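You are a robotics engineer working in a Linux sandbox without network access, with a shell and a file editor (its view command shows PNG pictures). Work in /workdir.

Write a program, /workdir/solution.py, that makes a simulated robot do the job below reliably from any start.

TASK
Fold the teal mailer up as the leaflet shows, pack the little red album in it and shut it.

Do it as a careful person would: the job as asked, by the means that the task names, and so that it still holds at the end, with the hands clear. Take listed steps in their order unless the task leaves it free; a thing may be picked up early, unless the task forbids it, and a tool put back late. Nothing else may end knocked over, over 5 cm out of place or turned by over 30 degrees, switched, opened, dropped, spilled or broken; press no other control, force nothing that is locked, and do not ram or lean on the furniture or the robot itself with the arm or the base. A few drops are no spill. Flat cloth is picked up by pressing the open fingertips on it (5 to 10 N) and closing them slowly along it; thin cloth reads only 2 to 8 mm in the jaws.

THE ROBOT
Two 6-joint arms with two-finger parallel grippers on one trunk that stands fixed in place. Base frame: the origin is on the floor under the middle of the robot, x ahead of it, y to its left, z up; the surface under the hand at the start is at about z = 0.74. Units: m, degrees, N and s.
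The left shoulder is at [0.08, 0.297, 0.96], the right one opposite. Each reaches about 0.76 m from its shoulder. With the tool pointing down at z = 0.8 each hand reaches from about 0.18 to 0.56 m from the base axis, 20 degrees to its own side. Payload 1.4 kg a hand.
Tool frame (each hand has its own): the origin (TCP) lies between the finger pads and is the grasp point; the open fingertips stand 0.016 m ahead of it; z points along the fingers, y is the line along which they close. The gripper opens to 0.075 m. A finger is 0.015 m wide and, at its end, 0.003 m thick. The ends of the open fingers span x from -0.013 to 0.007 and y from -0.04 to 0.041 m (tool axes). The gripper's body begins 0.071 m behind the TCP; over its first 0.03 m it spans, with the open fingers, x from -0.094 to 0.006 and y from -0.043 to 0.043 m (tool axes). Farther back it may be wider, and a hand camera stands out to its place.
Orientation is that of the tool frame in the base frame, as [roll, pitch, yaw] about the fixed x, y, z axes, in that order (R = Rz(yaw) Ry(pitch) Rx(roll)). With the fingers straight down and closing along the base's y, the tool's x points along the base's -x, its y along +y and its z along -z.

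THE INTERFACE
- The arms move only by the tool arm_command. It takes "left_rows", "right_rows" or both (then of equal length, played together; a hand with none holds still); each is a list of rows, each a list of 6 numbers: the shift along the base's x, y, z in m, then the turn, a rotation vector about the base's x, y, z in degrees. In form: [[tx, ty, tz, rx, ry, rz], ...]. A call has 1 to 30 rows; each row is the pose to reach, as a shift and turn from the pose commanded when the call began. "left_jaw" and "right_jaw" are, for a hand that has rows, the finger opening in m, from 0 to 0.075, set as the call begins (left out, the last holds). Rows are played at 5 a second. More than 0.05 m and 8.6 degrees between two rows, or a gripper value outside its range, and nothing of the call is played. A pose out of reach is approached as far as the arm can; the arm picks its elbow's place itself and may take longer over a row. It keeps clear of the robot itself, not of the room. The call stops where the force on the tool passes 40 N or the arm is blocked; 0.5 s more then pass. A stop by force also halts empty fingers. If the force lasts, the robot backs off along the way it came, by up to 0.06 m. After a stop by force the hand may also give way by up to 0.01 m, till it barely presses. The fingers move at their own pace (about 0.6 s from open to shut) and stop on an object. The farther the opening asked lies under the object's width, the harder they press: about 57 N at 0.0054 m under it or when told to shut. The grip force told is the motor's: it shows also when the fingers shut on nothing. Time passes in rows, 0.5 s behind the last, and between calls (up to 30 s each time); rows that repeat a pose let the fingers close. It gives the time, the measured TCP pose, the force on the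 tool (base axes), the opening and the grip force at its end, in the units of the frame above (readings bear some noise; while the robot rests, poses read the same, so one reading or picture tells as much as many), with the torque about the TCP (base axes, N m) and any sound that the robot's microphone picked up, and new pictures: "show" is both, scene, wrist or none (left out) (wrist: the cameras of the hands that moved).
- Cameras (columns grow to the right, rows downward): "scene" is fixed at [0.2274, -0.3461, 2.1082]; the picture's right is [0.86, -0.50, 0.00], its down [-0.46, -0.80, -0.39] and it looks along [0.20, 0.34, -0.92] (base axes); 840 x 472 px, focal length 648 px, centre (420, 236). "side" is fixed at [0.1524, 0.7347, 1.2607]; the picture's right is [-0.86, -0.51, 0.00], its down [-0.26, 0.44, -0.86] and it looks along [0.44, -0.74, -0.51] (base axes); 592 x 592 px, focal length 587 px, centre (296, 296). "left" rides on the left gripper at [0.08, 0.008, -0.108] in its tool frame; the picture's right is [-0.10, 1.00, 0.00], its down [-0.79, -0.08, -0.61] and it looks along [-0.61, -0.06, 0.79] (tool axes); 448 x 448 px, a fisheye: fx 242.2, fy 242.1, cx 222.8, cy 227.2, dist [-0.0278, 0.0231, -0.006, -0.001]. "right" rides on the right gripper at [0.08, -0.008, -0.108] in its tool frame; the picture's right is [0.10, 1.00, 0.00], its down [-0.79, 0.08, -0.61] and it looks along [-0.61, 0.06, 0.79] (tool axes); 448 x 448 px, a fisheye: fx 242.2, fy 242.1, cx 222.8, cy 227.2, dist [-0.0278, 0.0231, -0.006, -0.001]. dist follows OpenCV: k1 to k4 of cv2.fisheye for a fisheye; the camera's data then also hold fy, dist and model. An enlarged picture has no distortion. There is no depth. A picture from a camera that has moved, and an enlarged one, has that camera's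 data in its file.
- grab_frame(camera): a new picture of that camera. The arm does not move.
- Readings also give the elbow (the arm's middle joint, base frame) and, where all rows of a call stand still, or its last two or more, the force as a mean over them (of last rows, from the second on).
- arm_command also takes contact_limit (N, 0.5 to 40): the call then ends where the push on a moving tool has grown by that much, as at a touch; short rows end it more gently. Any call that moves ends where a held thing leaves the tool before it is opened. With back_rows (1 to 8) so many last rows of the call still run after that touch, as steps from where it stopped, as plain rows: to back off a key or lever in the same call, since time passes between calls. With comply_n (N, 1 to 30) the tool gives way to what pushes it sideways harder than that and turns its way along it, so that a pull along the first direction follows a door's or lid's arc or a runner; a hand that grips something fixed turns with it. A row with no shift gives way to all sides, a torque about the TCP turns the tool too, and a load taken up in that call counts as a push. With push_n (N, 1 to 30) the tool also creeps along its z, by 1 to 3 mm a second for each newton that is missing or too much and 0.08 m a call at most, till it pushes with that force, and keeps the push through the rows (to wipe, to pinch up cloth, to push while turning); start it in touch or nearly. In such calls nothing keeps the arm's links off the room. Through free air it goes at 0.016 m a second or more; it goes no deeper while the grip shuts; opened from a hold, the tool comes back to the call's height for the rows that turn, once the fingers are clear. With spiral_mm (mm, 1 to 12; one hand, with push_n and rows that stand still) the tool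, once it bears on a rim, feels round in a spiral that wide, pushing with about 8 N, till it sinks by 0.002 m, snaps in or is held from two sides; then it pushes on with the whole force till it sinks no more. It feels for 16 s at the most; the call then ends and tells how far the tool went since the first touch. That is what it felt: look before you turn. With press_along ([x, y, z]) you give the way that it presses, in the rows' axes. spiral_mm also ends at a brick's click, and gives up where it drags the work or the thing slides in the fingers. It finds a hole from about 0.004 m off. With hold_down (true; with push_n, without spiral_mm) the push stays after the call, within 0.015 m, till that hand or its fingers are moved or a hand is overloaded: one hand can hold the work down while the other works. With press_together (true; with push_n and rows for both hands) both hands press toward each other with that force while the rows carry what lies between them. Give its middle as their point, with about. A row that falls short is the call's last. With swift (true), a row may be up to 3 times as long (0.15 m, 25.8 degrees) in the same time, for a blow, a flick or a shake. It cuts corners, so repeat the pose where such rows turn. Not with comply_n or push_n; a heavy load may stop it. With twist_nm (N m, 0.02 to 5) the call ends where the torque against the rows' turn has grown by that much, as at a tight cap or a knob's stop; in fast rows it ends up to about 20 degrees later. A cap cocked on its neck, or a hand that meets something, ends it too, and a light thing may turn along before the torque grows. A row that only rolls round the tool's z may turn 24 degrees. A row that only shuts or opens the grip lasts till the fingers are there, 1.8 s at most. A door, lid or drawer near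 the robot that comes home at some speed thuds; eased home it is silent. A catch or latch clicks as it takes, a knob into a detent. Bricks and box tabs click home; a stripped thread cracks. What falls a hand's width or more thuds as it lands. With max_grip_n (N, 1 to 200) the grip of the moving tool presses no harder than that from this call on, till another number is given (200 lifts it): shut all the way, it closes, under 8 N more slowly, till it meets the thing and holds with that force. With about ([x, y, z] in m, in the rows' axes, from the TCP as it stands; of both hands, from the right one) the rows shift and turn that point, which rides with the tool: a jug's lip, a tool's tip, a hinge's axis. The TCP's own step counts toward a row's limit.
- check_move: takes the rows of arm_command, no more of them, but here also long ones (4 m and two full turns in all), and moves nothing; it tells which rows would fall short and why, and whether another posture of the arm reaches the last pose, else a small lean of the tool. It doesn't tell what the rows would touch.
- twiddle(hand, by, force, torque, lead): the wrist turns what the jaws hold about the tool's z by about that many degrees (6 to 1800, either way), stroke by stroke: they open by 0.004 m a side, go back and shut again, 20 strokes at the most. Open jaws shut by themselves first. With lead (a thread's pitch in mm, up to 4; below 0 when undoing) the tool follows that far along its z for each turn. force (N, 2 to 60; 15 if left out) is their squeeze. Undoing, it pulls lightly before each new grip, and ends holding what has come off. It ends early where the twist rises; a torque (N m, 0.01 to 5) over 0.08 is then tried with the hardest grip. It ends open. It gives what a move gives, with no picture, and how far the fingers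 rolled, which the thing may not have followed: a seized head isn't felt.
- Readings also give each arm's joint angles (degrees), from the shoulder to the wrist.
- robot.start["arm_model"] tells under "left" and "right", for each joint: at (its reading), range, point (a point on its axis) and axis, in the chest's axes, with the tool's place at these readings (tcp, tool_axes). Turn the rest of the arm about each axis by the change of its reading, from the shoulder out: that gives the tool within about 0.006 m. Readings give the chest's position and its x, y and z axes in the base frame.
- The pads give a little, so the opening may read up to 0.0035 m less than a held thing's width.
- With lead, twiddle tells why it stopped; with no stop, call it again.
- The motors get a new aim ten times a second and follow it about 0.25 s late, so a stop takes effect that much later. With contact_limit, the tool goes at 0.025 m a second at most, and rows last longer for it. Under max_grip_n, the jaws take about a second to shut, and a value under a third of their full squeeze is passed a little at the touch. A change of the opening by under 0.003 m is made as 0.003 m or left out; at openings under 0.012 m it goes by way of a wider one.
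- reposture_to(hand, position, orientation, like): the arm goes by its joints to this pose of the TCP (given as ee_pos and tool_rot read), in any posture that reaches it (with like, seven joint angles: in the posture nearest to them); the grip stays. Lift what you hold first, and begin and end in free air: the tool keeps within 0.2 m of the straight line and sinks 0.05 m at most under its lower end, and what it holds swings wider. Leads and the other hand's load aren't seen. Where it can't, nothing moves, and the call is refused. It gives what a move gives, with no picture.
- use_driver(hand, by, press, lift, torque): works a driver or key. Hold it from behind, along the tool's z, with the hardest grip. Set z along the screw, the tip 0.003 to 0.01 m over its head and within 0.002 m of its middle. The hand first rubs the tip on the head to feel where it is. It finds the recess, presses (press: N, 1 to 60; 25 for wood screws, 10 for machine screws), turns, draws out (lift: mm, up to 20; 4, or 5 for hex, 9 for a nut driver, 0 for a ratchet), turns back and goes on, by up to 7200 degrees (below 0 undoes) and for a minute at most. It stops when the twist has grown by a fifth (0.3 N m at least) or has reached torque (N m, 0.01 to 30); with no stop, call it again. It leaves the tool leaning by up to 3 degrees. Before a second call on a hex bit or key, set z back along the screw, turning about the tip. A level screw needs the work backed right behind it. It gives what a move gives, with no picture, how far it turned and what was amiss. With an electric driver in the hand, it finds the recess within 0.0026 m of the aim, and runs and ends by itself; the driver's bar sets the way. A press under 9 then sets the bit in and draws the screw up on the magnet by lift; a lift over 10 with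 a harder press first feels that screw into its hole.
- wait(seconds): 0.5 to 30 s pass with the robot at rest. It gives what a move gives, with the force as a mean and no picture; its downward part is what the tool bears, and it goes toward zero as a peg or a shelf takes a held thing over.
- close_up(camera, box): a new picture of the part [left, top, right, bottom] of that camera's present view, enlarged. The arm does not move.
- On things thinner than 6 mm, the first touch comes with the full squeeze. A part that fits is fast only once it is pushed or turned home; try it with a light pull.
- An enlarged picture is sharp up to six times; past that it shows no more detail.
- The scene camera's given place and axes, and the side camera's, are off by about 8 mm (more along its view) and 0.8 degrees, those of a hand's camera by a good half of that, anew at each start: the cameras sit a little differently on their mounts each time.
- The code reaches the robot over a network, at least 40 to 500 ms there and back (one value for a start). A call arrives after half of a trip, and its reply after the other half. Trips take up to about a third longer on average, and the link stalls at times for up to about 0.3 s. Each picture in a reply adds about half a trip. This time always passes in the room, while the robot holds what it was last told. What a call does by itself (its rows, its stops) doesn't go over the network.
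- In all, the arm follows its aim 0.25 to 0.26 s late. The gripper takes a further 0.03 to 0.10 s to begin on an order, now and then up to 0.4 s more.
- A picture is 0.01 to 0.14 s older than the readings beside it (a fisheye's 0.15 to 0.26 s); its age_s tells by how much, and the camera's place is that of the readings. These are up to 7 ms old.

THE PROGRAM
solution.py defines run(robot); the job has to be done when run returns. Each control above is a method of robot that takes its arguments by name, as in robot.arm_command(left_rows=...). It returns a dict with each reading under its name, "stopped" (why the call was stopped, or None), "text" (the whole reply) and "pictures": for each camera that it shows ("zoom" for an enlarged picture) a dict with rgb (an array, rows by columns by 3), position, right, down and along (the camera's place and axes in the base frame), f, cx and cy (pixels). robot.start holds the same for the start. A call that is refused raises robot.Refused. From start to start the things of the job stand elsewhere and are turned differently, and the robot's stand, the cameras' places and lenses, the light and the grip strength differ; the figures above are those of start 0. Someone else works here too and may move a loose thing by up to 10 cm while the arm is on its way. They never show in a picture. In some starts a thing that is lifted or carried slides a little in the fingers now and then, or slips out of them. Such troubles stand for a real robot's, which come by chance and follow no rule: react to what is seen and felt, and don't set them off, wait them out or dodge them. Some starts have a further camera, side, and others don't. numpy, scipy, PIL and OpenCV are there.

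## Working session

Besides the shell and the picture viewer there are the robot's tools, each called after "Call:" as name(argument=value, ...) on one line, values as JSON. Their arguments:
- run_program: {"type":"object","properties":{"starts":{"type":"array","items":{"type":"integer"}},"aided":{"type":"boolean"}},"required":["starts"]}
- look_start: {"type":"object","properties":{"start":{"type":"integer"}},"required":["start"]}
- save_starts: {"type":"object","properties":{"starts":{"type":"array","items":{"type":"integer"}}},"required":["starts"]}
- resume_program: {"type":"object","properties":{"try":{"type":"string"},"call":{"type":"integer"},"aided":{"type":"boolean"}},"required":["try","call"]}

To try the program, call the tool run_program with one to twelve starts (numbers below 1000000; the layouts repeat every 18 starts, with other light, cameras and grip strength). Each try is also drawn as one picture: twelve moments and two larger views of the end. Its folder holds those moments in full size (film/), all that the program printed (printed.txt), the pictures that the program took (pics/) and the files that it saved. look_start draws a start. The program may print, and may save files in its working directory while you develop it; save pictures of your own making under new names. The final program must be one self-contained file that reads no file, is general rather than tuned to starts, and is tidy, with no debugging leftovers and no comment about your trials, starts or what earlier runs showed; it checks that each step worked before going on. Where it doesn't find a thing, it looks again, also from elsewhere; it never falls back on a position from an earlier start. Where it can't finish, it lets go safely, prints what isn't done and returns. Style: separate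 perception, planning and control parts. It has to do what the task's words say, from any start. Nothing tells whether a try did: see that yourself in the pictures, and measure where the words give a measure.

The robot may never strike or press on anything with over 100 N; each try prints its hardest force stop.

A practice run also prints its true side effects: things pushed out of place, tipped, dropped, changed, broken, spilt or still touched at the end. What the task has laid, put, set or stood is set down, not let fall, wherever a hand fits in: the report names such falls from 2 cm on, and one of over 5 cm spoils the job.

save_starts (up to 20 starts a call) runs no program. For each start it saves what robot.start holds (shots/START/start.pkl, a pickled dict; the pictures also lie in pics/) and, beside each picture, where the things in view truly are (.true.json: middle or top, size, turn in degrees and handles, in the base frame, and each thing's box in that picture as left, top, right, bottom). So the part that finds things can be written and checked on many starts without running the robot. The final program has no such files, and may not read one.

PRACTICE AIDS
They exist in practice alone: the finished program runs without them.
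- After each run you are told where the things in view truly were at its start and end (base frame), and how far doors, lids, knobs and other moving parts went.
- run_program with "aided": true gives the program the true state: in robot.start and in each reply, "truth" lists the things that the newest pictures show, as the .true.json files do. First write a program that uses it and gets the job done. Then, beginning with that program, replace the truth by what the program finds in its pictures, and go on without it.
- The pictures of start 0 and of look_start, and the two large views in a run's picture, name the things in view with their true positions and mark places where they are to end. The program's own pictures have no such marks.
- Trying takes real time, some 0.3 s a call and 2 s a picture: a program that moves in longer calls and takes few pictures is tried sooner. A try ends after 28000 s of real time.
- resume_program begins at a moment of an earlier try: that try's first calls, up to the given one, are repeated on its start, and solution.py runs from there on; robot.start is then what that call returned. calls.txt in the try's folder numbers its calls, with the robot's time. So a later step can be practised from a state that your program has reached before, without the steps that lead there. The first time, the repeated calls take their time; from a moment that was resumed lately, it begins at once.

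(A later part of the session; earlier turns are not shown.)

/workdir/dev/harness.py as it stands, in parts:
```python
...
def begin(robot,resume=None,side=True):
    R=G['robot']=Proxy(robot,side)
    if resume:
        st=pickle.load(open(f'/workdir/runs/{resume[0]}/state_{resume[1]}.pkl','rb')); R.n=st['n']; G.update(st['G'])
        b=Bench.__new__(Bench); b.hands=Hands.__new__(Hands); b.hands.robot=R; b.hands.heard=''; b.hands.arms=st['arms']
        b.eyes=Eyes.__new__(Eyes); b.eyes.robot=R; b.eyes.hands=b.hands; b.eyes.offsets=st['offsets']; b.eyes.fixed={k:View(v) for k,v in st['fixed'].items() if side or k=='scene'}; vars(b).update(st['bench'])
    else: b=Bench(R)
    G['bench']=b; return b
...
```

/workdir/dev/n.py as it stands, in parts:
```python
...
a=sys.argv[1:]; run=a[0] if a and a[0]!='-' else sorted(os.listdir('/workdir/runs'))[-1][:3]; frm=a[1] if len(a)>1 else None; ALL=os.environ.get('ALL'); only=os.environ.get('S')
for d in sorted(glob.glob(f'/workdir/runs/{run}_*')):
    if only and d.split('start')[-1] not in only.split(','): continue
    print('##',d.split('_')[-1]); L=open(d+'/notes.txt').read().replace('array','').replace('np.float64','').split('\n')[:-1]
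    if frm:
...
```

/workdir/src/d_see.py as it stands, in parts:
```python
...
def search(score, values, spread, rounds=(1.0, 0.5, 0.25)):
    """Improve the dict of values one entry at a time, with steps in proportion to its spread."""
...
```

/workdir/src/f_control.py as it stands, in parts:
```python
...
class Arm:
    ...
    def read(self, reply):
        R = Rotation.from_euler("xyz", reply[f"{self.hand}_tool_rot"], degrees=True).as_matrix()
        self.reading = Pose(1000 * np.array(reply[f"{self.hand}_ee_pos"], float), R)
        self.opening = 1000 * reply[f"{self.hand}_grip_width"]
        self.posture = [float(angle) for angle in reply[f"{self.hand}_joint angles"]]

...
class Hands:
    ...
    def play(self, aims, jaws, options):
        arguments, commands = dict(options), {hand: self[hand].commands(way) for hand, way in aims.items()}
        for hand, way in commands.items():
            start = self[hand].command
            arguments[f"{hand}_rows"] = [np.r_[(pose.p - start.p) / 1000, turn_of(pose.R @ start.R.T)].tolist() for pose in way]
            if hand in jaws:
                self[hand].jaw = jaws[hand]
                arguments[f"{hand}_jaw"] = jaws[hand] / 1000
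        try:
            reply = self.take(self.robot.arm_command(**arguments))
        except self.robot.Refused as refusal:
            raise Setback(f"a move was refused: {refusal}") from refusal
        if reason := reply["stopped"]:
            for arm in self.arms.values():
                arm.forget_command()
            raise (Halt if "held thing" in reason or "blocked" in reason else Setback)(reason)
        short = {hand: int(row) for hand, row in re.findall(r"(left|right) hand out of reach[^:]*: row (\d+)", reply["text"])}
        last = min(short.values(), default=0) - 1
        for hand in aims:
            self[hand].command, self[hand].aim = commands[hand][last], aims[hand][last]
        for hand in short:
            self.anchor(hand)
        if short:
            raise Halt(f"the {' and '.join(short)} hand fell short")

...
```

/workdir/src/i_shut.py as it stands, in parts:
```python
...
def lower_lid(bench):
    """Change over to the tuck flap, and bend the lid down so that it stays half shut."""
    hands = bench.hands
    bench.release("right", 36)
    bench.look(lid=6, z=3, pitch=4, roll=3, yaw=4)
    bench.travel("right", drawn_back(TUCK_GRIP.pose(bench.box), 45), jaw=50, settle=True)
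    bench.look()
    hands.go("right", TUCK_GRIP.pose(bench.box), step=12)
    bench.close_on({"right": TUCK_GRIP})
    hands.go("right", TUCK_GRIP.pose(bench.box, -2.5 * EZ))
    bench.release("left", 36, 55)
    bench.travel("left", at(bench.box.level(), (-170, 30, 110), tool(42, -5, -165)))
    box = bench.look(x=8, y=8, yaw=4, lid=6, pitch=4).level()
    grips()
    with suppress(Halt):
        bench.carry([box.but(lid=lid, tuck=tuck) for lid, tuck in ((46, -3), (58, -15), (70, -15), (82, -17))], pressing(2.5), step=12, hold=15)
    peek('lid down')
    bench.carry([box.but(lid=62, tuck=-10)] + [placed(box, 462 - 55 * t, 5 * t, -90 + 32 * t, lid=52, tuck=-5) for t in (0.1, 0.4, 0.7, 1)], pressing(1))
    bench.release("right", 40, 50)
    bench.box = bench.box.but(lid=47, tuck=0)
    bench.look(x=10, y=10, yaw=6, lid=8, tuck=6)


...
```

```bash
cd /workdir; sed -i 's/(82, -17))/(82, -20))/' src/i_shut.py; cat > dev/f.py <<'E'
#!/usr/bin/env python3
"""f.py [run] : one line per start with setbacks, shortfalls and end state"""
import sys,glob,re,os
a=sys.argv[1:]; run=a[0] if a and a[0]!='-' else sorted(os.listdir('/workdir/runs'))[-1][:3]
for d in sorted(glob.glob(f'/workdir/runs/{run}_*'),key=lambda d:int(d.split('start')[-1])):
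    L=open(d+'/notes.txt').read().split('\n'); n=0; out=[]
    for l in L:
        if m:=re.search(r'\[(\d+)\]|at call (\d+)|! (\d+)',l): n=int(m[1] or m[2] or m[3])
        if l.startswith(('SETBACK','GAVE')) or 'Error' in l: out.append(f'   {n} '+l.replace('SETBACK ','').split(';')[0][:130])
        elif '   !' in l and 'heard: click' not in l and not ('held thing' in l and 'astride' in ''.join(L[L.index(l)-2:L.index(l)+3])): out.append(f'   {n} ! '+re.sub(r'out of reach, approached as far as the arm can|the arm |\(the readings.*','',l.split("[",1)[1][1:]).split(';')[0][:110])
    looks=[l for l in L if '] look' in l]; done=[l.split()[1] for l in L if l.startswith('===')]
    print('##',d.split('_')[-1],done[-1] if done else '',n,looks[-1].split('|')[1][:110] if looks else ''); print(*out,sep='\n',end='\n' if out else '')
E
chmod +x dev/f.py
```

```text
(no output)
```

Call:
run_program(starts=[1,4,7,10,11,13], aided=true)

```text
start 1: the program ran to its end; ended at 1017 s after 639 calls; force stops 0; side effects: none; picture: runs/101_start1/film.png
truly, at the start (base frame, m): teal mailer middle [0.286, 0.099, 0.741], turned -66.0 degrees; little red album middle [0.543, -0.035, 0.751], turned -164.0 degrees; teal mailer inside top [0.29, 0.101, 0.743], turned -66.0 degrees; teal mailer left back ear middle [0.317, 0.239, 0.741], turned to 0.0 degrees (shut 90.0, open 0.0); teal mailer left lid wing middle [0.402, 0.26, 0.741], turned to 0.0 degrees (shut 90.0, open 0.0); teal mailer back wall middle [0.365, 0.133, 0.741], turned to -0.0 degrees (shut 90.0, open 0.0); teal mailer left outer wall middle [0.238, 0.209, 0.741], turned to -0.0 degrees (shut 90.0, open 0.0); teal mailer left wall top middle [0.226, 0.236, 0.741], turned to 0.0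 degrees (shut 90.0, open 0.0); teal mailer lid middle [0.441, 0.167, 0.741], turned to -0.0 degrees (shut 90.0, open 0.0); teal mailer left inner wall middle [0.214, 0.263, 0.741], turned to 0.0 degrees (shut 90.0, open 0.0); teal mailer left front ear middle [0.163, 0.171, 0.741], turned to -0.0 degrees (shut 90.0, open 0.0); teal mailer tuck flap middle [0.515, 0.199, 0.741], turned to -0.0 degrees (shut 90.0, open 0.0); teal mailer front wall middle [0.208, 0.065, 0.741], turned to 0.0 degrees (shut 90.0, open 0.0); teal mailer right back ear middle [0.41, 0.027, 0.741], turned to 0.0 degrees (shut 90.0, open 0.0); teal mailer right lid wing middle [0.484, 0.075, 0.741], turned to 0.0 degrees (shut 90.0, open 0.0); teal mailer right outer wall middle [0.335, -0.011, 0.741], turned to -0.0 degrees (shut 90.0, open 0.0)
truly, at the end (base frame, m): teal mailer middle [0.41, -0.008, 0.741], turned -51.0 degrees; little red album middle [0.431, -0.024, 0.754], turned -141.0 degrees; teal mailer inside top [0.413, -0.006, 0.743], turned -51.0 degrees; teal mailer left wall top middle [0.354, 0.062, 0.795], turned to 85.1 degrees (shut 90.0, open 0.0); teal mailer left back ear middle [0.38, 0.083, 0.767], turned to 89.5 degrees (shut 90.0, open 0.0); teal mailer tuck flap middle [0.353, -0.054, 0.832], turned to 1.1 degrees (shut 90.0, open 0.0); teal mailer left outer wall middle [0.352, 0.065, 0.768], turned to 89.5 degrees (shut 90.0, open 0.0); teal mailer left lid wing middle [0.356, 0.054, 0.792], turned to 88.2 degrees (shut 90.0, open 0.0); teal mailer left inner wall middle [0.356, 0.059, 0.769], turned to 94.1 degrees (shut 90.0, open 0.0); teal mailer right front ear middle [0.441, -0.099, 0.767], turned to 89.5 degrees (shut 90.0, open 0.0); teal mailer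 left front ear middle [0.328, 0.041, 0.767], turned to 89.5 degrees (shut 90.0, open 0.0); mailer leaflet middle [0.634, 0.506, 0.873], turned -46.0 degrees; teal mailer front wall middle [0.364, -0.045, 0.768], turned to 90.3 degrees (shut 90.0, open 0.0); teal mailer right wall top middle [0.467, -0.079, 0.795], turned to 89.1 degrees (shut 90.0, open 0.0); teal mailer right lid wing middle [0.459, -0.075, 0.792], turned to 88.2 degrees (shut 90.0, open 0.0); teal mailer right outer wall middle [0.469, -0.082, 0.768], turned to 89.5 degrees (shut 90.0, open 0.0)
truly, parts that move: teal mailer left back ear turns from 90 (shut) to 0 (open) degrees: 0 at the start, -11.4 to 153.9 on the way, 89.5 at the end; teal mailer left lid wing turns from 90 (shut) to 0 (open) degrees: 0 at the start, -3.2 to 95.6 on the way, 88.2 at the end; teal mailer back wall turns from 90 (shut) to 0 (open) degrees: -0 at the start, -0 to 92.3 on the way, 90.1 at the end; teal mailer left outer wall turns from 90 (shut) to 0 (open) degrees: -0 at the start, -0 to 90.5 on the way, 89.5 at the end; teal mailer left wall top turns from 90 (shut) to 0 (open) degrees: 0 at the start, 0 to 98.3 on the way, 85.1 at the end; teal mailer lid turns from 90 (shut) to 0 (open) degrees: -0 at the start, -0.1 to 89.4 on the way, 74.1 at the end; teal mailer left inner wall turns from 90 (shut) to 0 (open) degrees: 0 at the start, -1.4 to 111.4 on the way, 94.1 at the end; teal mailer left front ear turns from 90 (shut) to 0 (open) degrees: -0 at the start, -11.3 to 142.1 on the way, 89.5 at the end

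start 4: the program ran to its end; ended at 996 s after 656 calls; force stops 0; side effects: swap box on the floor; swap album on the floor; swap album does not stay where it was left; picture: runs/101_start4/film.png
truly, at the start (base frame, m): teal mailer middle [0.316, 0.151, 0.741], turned -67.0 degrees; little red album middle [0.632, -0.11, 0.751], turned 34.0 degrees; teal mailer inside top [0.319, 0.152, 0.743], turned -67.0 degrees; teal mailer left outer wall middle [0.27, 0.261, 0.741], turned to -0.0 degrees (shut 90.0, open 0.0); teal mailer left back ear middle [0.349, 0.29, 0.741], turned to 0.0 degrees (shut 90.0, open 0.0); teal mailer left wall top middle [0.258, 0.289, 0.741], turned to 0.0 degrees (shut 90.0, open 0.0); teal mailer back wall middle [0.395, 0.183, 0.741], turned to -0.0 degrees (shut 90.0, open 0.0); teal mailer left inner wall middle [0.247, 0.316, 0.741], turned to 0.0 degrees (shut 90.0, open 0.0); teal mailer left front ear middle [0.193, 0.225, 0.741], turned to -0.0 degrees (shut 90.0, open 0.0); teal mailer front wall middle [0.237, 0.118, 0.741], turned to 0.0 degrees (shut 90.0, open 0.0); teal mailer left lid wing middle [0.435, 0.31, 0.741], turned to 0.0 degrees (shut 90.0, open 0.0); teal mailer lid middle [0.472, 0.216, 0.741], turned to -0.0 degrees (shut 90.0, open 0.0); teal mailer right back ear middle [0.438, 0.076, 0.741], turned to 0.0 degrees (shut 90.0, open 0.0); teal mailer right outer wall middle [0.362, 0.04, 0.741], turned to -0.0 degrees (shut 90.0, open 0.0); teal mailer right lid wing middle [0.512, 0.123, 0.741], turned to 0.0 degrees (shut 90.0, open 0.0); teal mailer right front ear middle [0.282, 0.011, 0.741], turned to -0.0 degrees (shut 90.0, open 0.0)
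truly, at the end (base frame, m): teal mailer middle [0.298, -0.107, 0.12], turned -104.0 degrees; little red album middle [0.214, -0.15, 0.064], turned -31.0 degrees; mailer leaflet middle [0.675, 0.475, 0.873], turned -49.0 degrees
truly, parts that move: teal mailer left outer wall turns from 90 (shut) to 0 (open) degrees: -0 at the start, -0 to 90.5 on the way, 89.5 at the end; teal mailer left back ear turns from 90 (shut) to 0 (open) degrees: 0 at the start, -9.7 to 150.9 on the way, 89.5 at the end; teal mailer left wall top turns from 90 (shut) to 0 (open) degrees: 0 at the start, 0 to 97.7 on the way, 94.8 at the end; teal mailer back wall turns from 90 (shut) to 0 (open) degrees: -0 at the start, -0 to 92.3 on the way, 90 at the end; teal mailer left inner wall turns from 90 (shut) to 0 (open) degrees: 0 at the start, -1.5 to 108.1 on the way, 84.5 at the end; teal mailer left front ear turns from 90 (shut) to 0 (open) degrees: -0 at the start, -12 to 139.6 on the way, 89.5 at the end; teal mailer front wall turns from 90 (shut) to 0 (open) degrees: 0 at the start, 0 to 140.4 on the way, 90.5 at the end; teal mailer left lid wing turns from 90 (shut) to 0 (open) degrees: 0 at the start, -3.2 to 95.3 on the way, 47.6 at the end

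start 7: the program ran to its end; ended at 1058 s after 686 calls; force stops 0; side effects: none; picture: runs/101_start7/film.png
truly, at the start (base frame, m): teal mailer middle [0.348, 0.14, 0.741], turned -110.0 degrees; little red album middle [0.427, -0.145, 0.751], turned -20.0 degrees; teal mailer inside top [0.352, 0.139, 0.743], turned -110.0 degrees; teal mailer left front ear middle [0.309, 0.278, 0.741], turned to -0.0 degrees (shut 90.0, open 0.0); teal mailer left outer wall middle [0.39, 0.253, 0.741], turned to -0.0 degrees (shut 90.0, open 0.0); teal mailer front wall middle [0.268, 0.17, 0.741], turned to 0.0 degrees (shut 90.0, open 0.0); teal mailer left wall top middle [0.4, 0.281, 0.741], turned to 0.0 degrees (shut 90.0, open 0.0); teal mailer left inner wall middle [0.41, 0.309, 0.741], turned to 0.0 degrees (shut 90.0, open 0.0); teal mailer left back ear middle [0.467, 0.22, 0.741], turned to 0.0 degrees (shut 90.0, open 0.0); teal mailer back wall middle [0.429, 0.111, 0.741], turned to -0.0 degrees (shut 90.0, open 0.0); teal mailer right front ear middle [0.23, 0.06, 0.741], turned to -0.0 degrees (shut 90.0, open 0.0); teal mailer right outer wall middle [0.307, 0.028, 0.741], turned to -0.0 degrees (shut 90.0, open 0.0); teal mailer left lid wing middle [0.544, 0.177, 0.741], turned to 0.0 degrees (shut 90.0, open 0.0); teal mailer right wall top middle [0.297, 0.0, 0.741], turned to 0.0 degrees (shut 90.0, open 0.0); teal mailer right back ear middle [0.388, 0.003, 0.741], turned to 0.0 degrees (shut 90.0, open 0.0); teal mailer lid middle [0.508, 0.082, 0.741], turned to -0.0 degrees (shut 90.0, open 0.0)
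truly, at the end (base frame, m): teal mailer middle [0.405, -0.002, 0.741], turned -49.0 degrees; little red album middle [0.429, -0.016, 0.754], turned 42.0 degrees; teal mailer inside top [0.408, 0.0, 0.743], turned -49.0 degrees; teal mailer left lid wing middle [0.356, 0.065, 0.829], turned to 85.0 degrees (shut 90.0, open 0.0); teal mailer left back ear middle [0.371, 0.087, 0.767], turned to 89.5 degrees (shut 90.0, open 0.0); teal mailer left wall top middle [0.346, 0.066, 0.795], turned to 83.2 degrees (shut 90.0, open 0.0); teal mailer left outer wall middle [0.343, 0.068, 0.768], turned to 89.5 degrees (shut 90.0, open 0.0); teal mailer left inner wall middle [0.348, 0.063, 0.769], turned to 96.0 degrees (shut 90.0, open 0.0); teal mailer right front ear middle [0.44, -0.092, 0.766], turned to 89.5 degrees (shut 90.0, open 0.0); teal mailer left front ear middle [0.321, 0.044, 0.766], turned to 89.5 degrees (shut 90.0, open 0.0); teal mailer tuck flap middle [0.379, -0.025, 0.888], turned to 44.3 degrees (shut 90.0, open 0.0); teal mailer front wall middle [0.361, -0.041, 0.768], turned to 90.6 degrees (shut 90.0, open 0.0); teal mailer right lid wing middle [0.466, -0.061, 0.829], turned to 84.4 degrees (shut 90.0, open 0.0); teal mailer right wall top middle [0.464, -0.07, 0.794], turned to 90.8 degrees (shut 90.0, open 0.0); teal mailer right outer wall middle [0.467, -0.073, 0.768], turned to 89.4 degrees (shut 90.0, open 0.0); teal mailer right inner wall middle [0.462, -0.067, 0.768], turned to 88.4 degrees (shut 90.0, open 0.0)
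truly, parts that move: teal mailer left front ear turns from 90 (shut) to 0 (open) degrees: -0 at the start, -11.1 to 140.5 on the way, 89.5 at the end; teal mailer left outer wall turns from 90 (shut) to 0 (open) degrees: -0 at the start, -0 to 90.5 on the way, 89.5 at the end; teal mailer front wall turns from 90 (shut) to 0 (open) degrees: 0 at the start, 0 to 140 on the way, 90.6 at the end; teal mailer left wall top turns from 90 (shut) to 0 (open) degrees: 0 at the start, 0 to 92.7 on the way, 83.2 at the end; teal mailer left inner wall turns from 90 (shut) to 0 (open) degrees: 0 at the start, -1.4 to 112.2 on the way, 96 at the end; teal mailer left back ear turns from 90 (shut) to 0 (open) degrees: 0 at the start, -10.5 to 151.3 on the way, 89.5 at the end; teal mailer back wall turns from 90 (shut) to 0 (open) degrees: -0 at the start, -0 to 92.3 on the way, 90.3 at the end; teal mailer right front ear turns from 90 (shut) to 0 (open) degrees: -0 at the start, -11.1 to 136.9 on the way, 89.5 at the end

start 10: the program ran to its end; ended at 1117 s after 647 calls; force stops 0; side effects: none; picture: runs/101_start10/film.png
truly, at the start (base frame, m): teal mailer middle [0.318, 0.116, 0.741], turned -26.0 degrees; little red album middle [0.571, -0.074, 0.751], turned 17.0 degrees; teal mailer inside top [0.32, 0.12, 0.743], turned -26.0 degrees; teal mailer back wall middle [0.356, 0.193, 0.741], turned to -0.0 degrees (shut 90.0, open 0.0); teal mailer left back ear middle [0.252, 0.243, 0.741], turned to 0.0 degrees (shut 90.0, open 0.0); teal mailer left outer wall middle [0.211, 0.17, 0.741], turned to -0.0 degrees (shut 90.0, open 0.0); teal mailer left wall top middle [0.184, 0.183, 0.741], turned to 0.0 degrees (shut 90.0, open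 0.0); teal mailer front wall middle [0.28, 0.04, 0.741], turned to 0.0 degrees (shut 90.0, open 0.0); teal mailer left inner wall middle [0.158, 0.196, 0.741], turned to 0.0 degrees (shut 90.0, open 0.0); teal mailer lid middle [0.394, 0.268, 0.741], turned to -0.0 degrees (shut 90.0, open 0.0); teal mailer left front ear middle [0.177, 0.092, 0.741], turned to -0.0 degrees (shut 90.0, open 0.0); teal mailer left lid wing middle [0.304, 0.314, 0.741], turned to 0.0 degrees (shut 90.0, open 0.0); teal mailer right back ear middle [0.459, 0.14, 0.741], turned to 0.0 degrees (shut 90.0, open 0.0); teal mailer right outer wall middle [0.426, 0.063, 0.741], turned to -0.0 degrees (shut 90.0, open 0.0); teal mailer right lid wing middle [0.485, 0.224, 0.741], turned to 0.0 degrees (shut 90.0, open 0.0); teal mailer right wall top middle [0.452, 0.05, 0.741], turned to 0.0 degrees (shut 90.0, open 0.0)
truly, at the end (base frame, m): teal mailer middle [0.42, -0.001, 0.741], turned -50.0 degrees; little red album middle [0.442, -0.014, 0.754], turned 39.0 degrees; teal mailer inside top [0.423, 0.002, 0.743], turned -50.0 degrees; teal mailer left wall top middle [0.362, 0.069, 0.795], turned to 86.5 degrees (shut 90.0, open 0.0); teal mailer left back ear middle [0.388, 0.09, 0.767], turned to 89.5 degrees (shut 90.0, open 0.0); teal mailer tuck flap middle [0.363, -0.048, 0.831], turned to 5.3 degrees (shut 90.0, open 0.0); teal mailer left outer wall middle [0.36, 0.072, 0.768], turned to 89.5 degrees (shut 90.0, open 0.0); teal mailer left lid wing middle [0.365, 0.061, 0.792], turned to 88.2 degrees (shut 90.0, open 0.0); teal mailer left inner wall middle [0.365, 0.066, 0.769], turned to 92.7 degrees (shut 90.0, open 0.0); teal mailer right front ear middle [0.452, -0.091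, 0.766], turned to 89.5 degrees (shut 90.0, open 0.0); teal mailer front wall middle [0.374, -0.038, 0.768], turned to 90.6 degrees (shut 90.0, open 0.0); teal mailer right wall top middle [0.477, -0.07, 0.794], turned to 91.8 degrees (shut 90.0, open 0.0); teal mailer right lid wing middle [0.47, -0.066, 0.792], turned to 88.2 degrees (shut 90.0, open 0.0); teal mailer right outer wall middle [0.479, -0.073, 0.768], turned to 89.5 degrees (shut 90.0, open 0.0); teal mailer right inner wall middle [0.475, -0.067, 0.768], turned to 87.4 degrees (shut 90.0, open 0.0); mailer leaflet middle [0.692, 0.454, 0.873], turned -45.0 degrees
truly, parts that move: teal mailer back wall turns from 90 (shut) to 0 (open) degrees: -0 at the start, -0 to 92.3 on the way, 90 at the end; teal mailer left back ear turns from 90 (shut) to 0 (open) degrees: 0 at the start, -9.3 to 155.3 on the way, 89.5 at the end; teal mailer left outer wall turns from 90 (shut) to 0 (open) degrees: -0 at the start, -0.1 to 90.5 on the way, 89.5 at the end; teal mailer left wall top turns from 90 (shut) to 0 (open) degrees: 0 at the start, 0 to 98.8 on the way, 86.5 at the end; teal mailer front wall turns from 90 (shut) to 0 (open) degrees: 0 at the start, 0 to 139.7 on the way, 90.6 at the end; teal mailer left inner wall turns from 90 (shut) to 0 (open) degrees: 0 at the start, -0.6 to 109.9 on the way, 92.7 at the end; teal mailer lid turns from 90 (shut) to 0 (open) degrees: -0 at the start, -0.5 to 89.3 on the way, 73.8 at the end; teal mailer left front ear turns from 90 (shut) to 0 (open) degrees: -0 at the start, -10.5 to 139.5 on the way, 89.5 at the end

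start 11: the program ran to its end; ended at 768 s after 391 calls; force stops 0; side effects: none; picture: runs/101_start11/film.png
truly, at the start (base frame, m): teal mailer middle [0.435, 0.196, 0.741], turned -66.0 degrees; little red album middle [0.438, -0.213, 0.751], turned -110.0 degrees; teal mailer inside top [0.439, 0.197, 0.743], turned -66.0 degrees; teal mailer left outer wall middle [0.386, 0.305, 0.741], turned to -0.0 degrees (shut 90.0, open 0.0); teal mailer left wall top middle [0.374, 0.332, 0.741], turned to 0.0 degrees (shut 90.0, open 0.0); teal mailer left front ear middle [0.311, 0.266, 0.741], turned to -0.0 degrees (shut 90.0, open 0.0); teal mailer left inner wall middle [0.361, 0.359, 0.741], turned to 0.0 degrees (shut 90.0, open 0.0); teal mailer left back ear middle [0.464, 0.336, 0.741], turned to 0.0 degrees (shut 90.0, open 0.0); teal mailer front wall middle [0.358, 0.161, 0.741], turned to 0.0 degrees (shut 90.0, open 0.0); teal mailer back wall middle [0.513, 0.231, 0.741], turned to -0.0 degrees (shut 90.0, open 0.0); teal mailer right front ear middle [0.407, 0.055, 0.741], turned to -0.0 degrees (shut 90.0, open 0.0); teal mailer left lid wing middle [0.549, 0.359, 0.741], turned to 0.0 degrees (shut 90.0, open 0.0); teal mailer lid middle [0.59, 0.266, 0.741], turned to -0.0 degrees (shut 90.0, open 0.0); teal mailer right outer wall middle [0.485, 0.086, 0.741], turned to -0.0 degrees (shut 90.0, open 0.0); teal mailer right wall top middle [0.497, 0.059, 0.741], turned to 0.0 degrees (shut 90.0, open 0.0); teal mailer right inner wall middle [0.509, 0.033, 0.741], turned to 0.0 degrees (shut 90.0, open 0.0)
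truly, at the end (base frame, m): teal mailer middle [0.37, 0.028, 0.741], turned -84.0 degrees; little red album middle [0.621, -0.181, 0.751], turned -111.0 degrees; teal mailer inside top [0.374, 0.029, 0.743], turned -84.0 degrees; teal mailer left lid wing middle [0.42, 0.135, 0.853], turned to 1.2 degrees (shut 90.0, open 0.0); teal mailer left wall top middle [0.361, 0.118, 0.795], turned to 77.0 degrees (shut 90.0, open 0.0); teal mailer left front ear middle [0.327, 0.114, 0.768], turned to 89.5 degrees (shut 90.0, open 0.0); teal mailer right inner wall middle [0.389, -0.15, 0.744], turned to 1.2 degrees (shut 90.0, open 0.0); teal mailer left outer wall middle [0.36, 0.121, 0.768], turned to 89.6 degrees (shut 90.0, open 0.0); teal mailer left inner wall middle [0.361, 0.114, 0.77], turned to 102.1 degrees (shut 90.0, open 0.0); teal mailer left back ear middle [0.394, 0.121, 0.767], turned to 89.5 degrees (shut 90.0, open 0.0); teal mailer right front ear middle [0.322, -0.093, 0.767], turned to -0.6 degrees (shut 90.0, open 0.0); teal mailer right wall top middle [0.386, -0.121, 0.743], turned to 1.3 degrees (shut 90.0, open 0.0); teal mailer right outer wall middle [0.383, -0.091, 0.742], turned to 0.9 degrees (shut 90.0, open 0.0); teal mailer right lid wing middle [0.441, -0.066, 0.853], turned to 0.9 degrees (shut 90.0, open 0.0); teal mailer right back ear middle [0.442, -0.081, 0.767], turned to -0.6 degrees (shut 90.0, open 0.0); teal mailer tuck flap middle [0.432, 0.035, 0.932], turned to 0.8 degrees (shut 90.0, open 0.0)
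truly, parts that move: teal mailer left outer wall turns from 90 (shut) to 0 (open) degrees: -0 at the start, -0.1 to 90.5 on the way, 89.6 at the end; teal mailer left wall top turns from 90 (shut) to 0 (open) degrees: 0 at the start, 0 to 97.2 on the way, 77 at the end; teal mailer left front ear turns from 90 (shut) to 0 (open) degrees: -0 at the start, -10.4 to 147.4 on the way, 89.5 at the end; teal mailer left inner wall turns from 90 (shut) to 0 (open) degrees: 0 at the start, -1.5 to 110.8 on the way, 102.1 at the end; teal mailer left back ear turns from 90 (shut) to 0 (open) degrees: 0 at the start, -10.4 to 153.8 on the way, 89.5 at the end; teal mailer front wall turns from 90 (shut) to 0 (open) degrees: 0 at the start, 0 to 139.6 on the way, 88 at the end; teal mailer back wall turns from 90 (shut) to 0 (open) degrees: -0 at the start, -0 to 92.3 on the way, 88.4 at the end; teal mailer right front ear turns from 90 (shut) to 0 (open) degrees: -0 at the start, -10.4 to 0.1 on the way, -0.6 at the end

start 13: the program ran to its end; ended at 268 s after 164 calls; force stops 0; side effects: none; picture: runs/101_start13/film.png
truly, at the start (base frame, m): teal mailer middle [0.361, 0.214, 0.741], turned -78.0 degrees; little red album middle [0.497, -0.177, 0.751], turned -78.0 degrees; teal mailer inside top [0.365, 0.214, 0.743], turned -78.0 degrees; teal mailer front wall middle [0.278, 0.196, 0.741], turned to 0.0 degrees (shut 90.0, open 0.0); teal mailer left outer wall middle [0.336, 0.331, 0.741], turned to -0.0 degrees (shut 90.0, open 0.0); teal mailer left front ear middle [0.254, 0.309, 0.741], turned to -0.0 degrees (shut 90.0, open 0.0); teal mailer left wall top middle [0.33, 0.36, 0.741], turned to 0.0 degrees (shut 90.0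, open 0.0); teal mailer back wall middle [0.445, 0.232, 0.741], turned to -0.0 degrees (shut 90.0, open 0.0); teal mailer left back ear middle [0.419, 0.345, 0.741], turned to 0.0 degrees (shut 90.0, open 0.0); teal mailer left inner wall middle [0.323, 0.389, 0.741], turned to 0.0 degrees (shut 90.0, open 0.0); teal mailer right front ear middle [0.303, 0.083, 0.741], turned to -0.0 degrees (shut 90.0, open 0.0); teal mailer right outer wall middle [0.386, 0.096, 0.741], turned to -0.0 degrees (shut 90.0, open 0.0); teal mailer right wall top middle [0.393, 0.067, 0.741], turned to 0.0 degrees (shut 90.0, open 0.0); teal mailer right back ear middle [0.468, 0.118, 0.741], turned to 0.0 degrees (shut 90.0, open 0.0); teal mailer lid middle [0.527, 0.249, 0.741], turned to -0.0 degrees (shut 90.0, open 0.0); teal mailer right inner wall middle [0.399, 0.038, 0.741], turned to 0.0 degrees (shut 90.0, open 0.0)
truly, at the end (base frame, m): teal mailer middle [0.361, 0.214, 0.742], turned -78.0 degrees; little red album middle [0.614, -0.182, 0.751], turned -82.0 degrees; teal mailer inside top [0.365, 0.215, 0.743], turned -78.0 degrees; teal mailer left inner wall middle [0.324, 0.389, 0.742], turned to -0.0 degrees (shut 90.0, open 0.0); teal mailer left wall top middle [0.33, 0.36, 0.742], turned to 0.7 degrees (shut 90.0, open 0.0); teal mailer left front ear middle [0.255, 0.309, 0.742], turned to 0.2 degrees (shut 90.0, open 0.0); teal mailer left outer wall middle [0.336, 0.331, 0.742], turned to -0.0 degrees (shut 90.0, open 0.0); teal mailer left back ear middle [0.419, 0.345, 0.742], turned to 0.1 degrees (shut 90.0, open 0.0); teal mailer front wall middle [0.278, 0.196, 0.742], turned to 0.1 degrees (shut 90.0, open 0.0); teal mailer back wall middle [0.445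, 0.232, 0.742], turned to 0.0 degrees (shut 90.0, open 0.0); teal mailer left lid wing middle [0.507, 0.349, 0.742], turned to -0.0 degrees (shut 90.0, open 0.0); teal mailer lid middle [0.527, 0.25, 0.742], turned to -0.0 degrees (shut 90.0, open 0.0); teal mailer right front ear middle [0.303, 0.083, 0.742], turned to 0.0 degrees (shut 90.0, open 0.0); teal mailer right outer wall middle [0.387, 0.097, 0.741], turned to -0.0 degrees (shut 90.0, open 0.0); teal mailer right back ear middle [0.468, 0.118, 0.742], turned to 0.0 degrees (shut 90.0, open 0.0); teal mailer right wall top middle [0.393, 0.067, 0.742], turned to 1.3 degrees (shut 90.0, open 0.0)
truly, parts that move: teal mailer front wall turns from 90 (shut) to 0 (open) degrees: 0 at the start, 0 to 0.1 on the way, 0.1 at the end; teal mailer left outer wall turns from 90 (shut) to 0 (open) degrees: -0 at the start, -0.1 to -0 on the way, -0 at the end; teal mailer left front ear turns from 90 (shut) to 0 (open) degrees: -0 at the start, -0 to 0.2 on the way, 0.2 at the end; teal mailer left wall top turns from 90 (shut) to 0 (open) degrees: 0 at the start, 0 to 0.7 on the way, 0.7 at the end; teal mailer back wall turns from 90 (shut) to 0 (open) degrees: -0 at the start, -0 to -0 on the way, 0 at the end; teal mailer left back ear turns from 90 (shut) to 0 (open) degrees: 0 at the start, 0 to 0.1 on the way, 0.1 at the end; teal mailer left inner wall turns from 90 (shut) to 0 (open) degrees: 0 at the start, 0 to 0 on the way, -0 at the end; teal mailer right front ear turns from 90 (shut) to 0 (open) degrees: -0 at the start, -0 to -0 on the way, 0 at the end
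```

```bash
cd /workdir; dev/f.py
```

```text
## start1 recover 633  dxy=[0 1] dyaw=-0 tilt=0 lw=88 b=90 lt=85(+5) l=75 li=94(-4) f=90 rw=88
   517 ! right hand : row 1 (row 1: would meet the other arm
   524 ! stopped in row 5 (right hand): was blocked
   530 bend_tuck the tuck flap's crease did not give
   553 ! stopped in row 3 (left hand): was blocked (hand on something outside)
   565 bend_tuck the tuck flap's crease did not give
   585 ! left hand : row 1 (row 1: would meet the other arm
   592 ! stopped in row 5 (right hand): was blocked (hand on something outside)
   598 bend_tuck the tuck flap's crease did not give
   621 ! stopped in row 3 (left hand): was blocked (hand on something outside)
   633 bend_tuck the tuck flap's crease did not give
   633 GAVE UP the tuck flap's crease did not give at call 633
## start4 recover 653  dxy=[-185   49] dyaw=-106 tilt=96
   551 overfold_tuck the tuck flap did not stay folded
   599 ! right hand : row 16 (row 16: would meet the other arm
   601 ! right hand : row 17 (row 17: would meet the other arm
   603 ! right hand : row 22 (row 22: would meet the other arm
   603 enter_tuck the right hand found no way
   632 overfold_tuck the mailer was moved
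   645 ! heard: thud, thud']
   653 overfold_tuck the mailer was not seen
   653 GAVE UP the mailer was not seen at call 653
## start7 bend_tuck 679  dxy=[ 1 -1] dyaw=0 tilt=0 f=91 lt=83(+7) li=96(-6) b=90 lw=85 l=38 rw=85(+4) t=45
   539 ! stopped in row 3 (left hand): was blocked (hand on something outside)
   551 bend_tuck the tuck flap's crease did not give
   572 ! right hand : row 2 (row 2: would meet the other arm
   585 bend_tuck the tuck flap's crease did not give
   608 ! stopped in row 2 (left hand): was blocked (hand on something outside)
   620 bend_tuck the tuck flap's crease did not give
   679 overfold_tuck the tuck flap did not stay folded
   679 GAVE UP the tuck flap did not stay folded at call 679
## start10 recover 641  dxy=[1 0] dyaw=-1 tilt=0 b=90 lt=86(+4) f=91 l=74 lw=88 rw=88 t=5
   521 ! left hand : row 2 (row 2: would meet the other arm
   534 bend_tuck the tuck flap's crease did not give
   557 ! right hand : row 2 (row 2: would meet the other arm
   570 bend_tuck the tuck flap's crease did not give
   592 ! left hand : row 2 (row 2: would meet the other arm
   605 bend_tuck the tuck flap's crease did not give
   628 ! right hand : row 2 (row 2: would meet the other arm
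   641 bend_tuck the tuck flap's crease did not give
   641 GAVE UP the tuck flap's crease did not give at call 641
## start11 raise 385  dxy=[-1  0] dyaw=-0 tilt=0 lo=90 lt=78(-66) lfe=90 li=101(-95) lbe=90 f=88 b=88
   282 fold_left_wall the left hand fell short
   316 ! left hand : row 3 (row 3: would meet the other arm
   316 fold_left_wall the left hand fell short
   350 ! left hand : row 3 (row 3: would meet the other arm
   350 fold_left_wall the left hand fell short
   384 ! left hand : row 3 (row 3: would meet the other arm
   384 fold_left_wall the left hand fell short
   385 GAVE UP the left hand fell short at call 385
## start13 recover 158  dxy=[0 0] dyaw=0 tilt=0
   88 ! left hand : row 6 (row 6: would meet the robot's body
   88 lay_out the left hand fell short
   111 ! left hand : row 6 (row 6: would meet the robot's body
   111 lay_out the left hand fell short
   134 ! left hand : row 6 (row 6: would meet the robot's body
   134 lay_out the left hand fell short
   157 ! left hand : row 6 (row 6: would meet the robot's body
   157 lay_out the left hand fell short
   158 GAVE UP the left hand fell short at call 158
```

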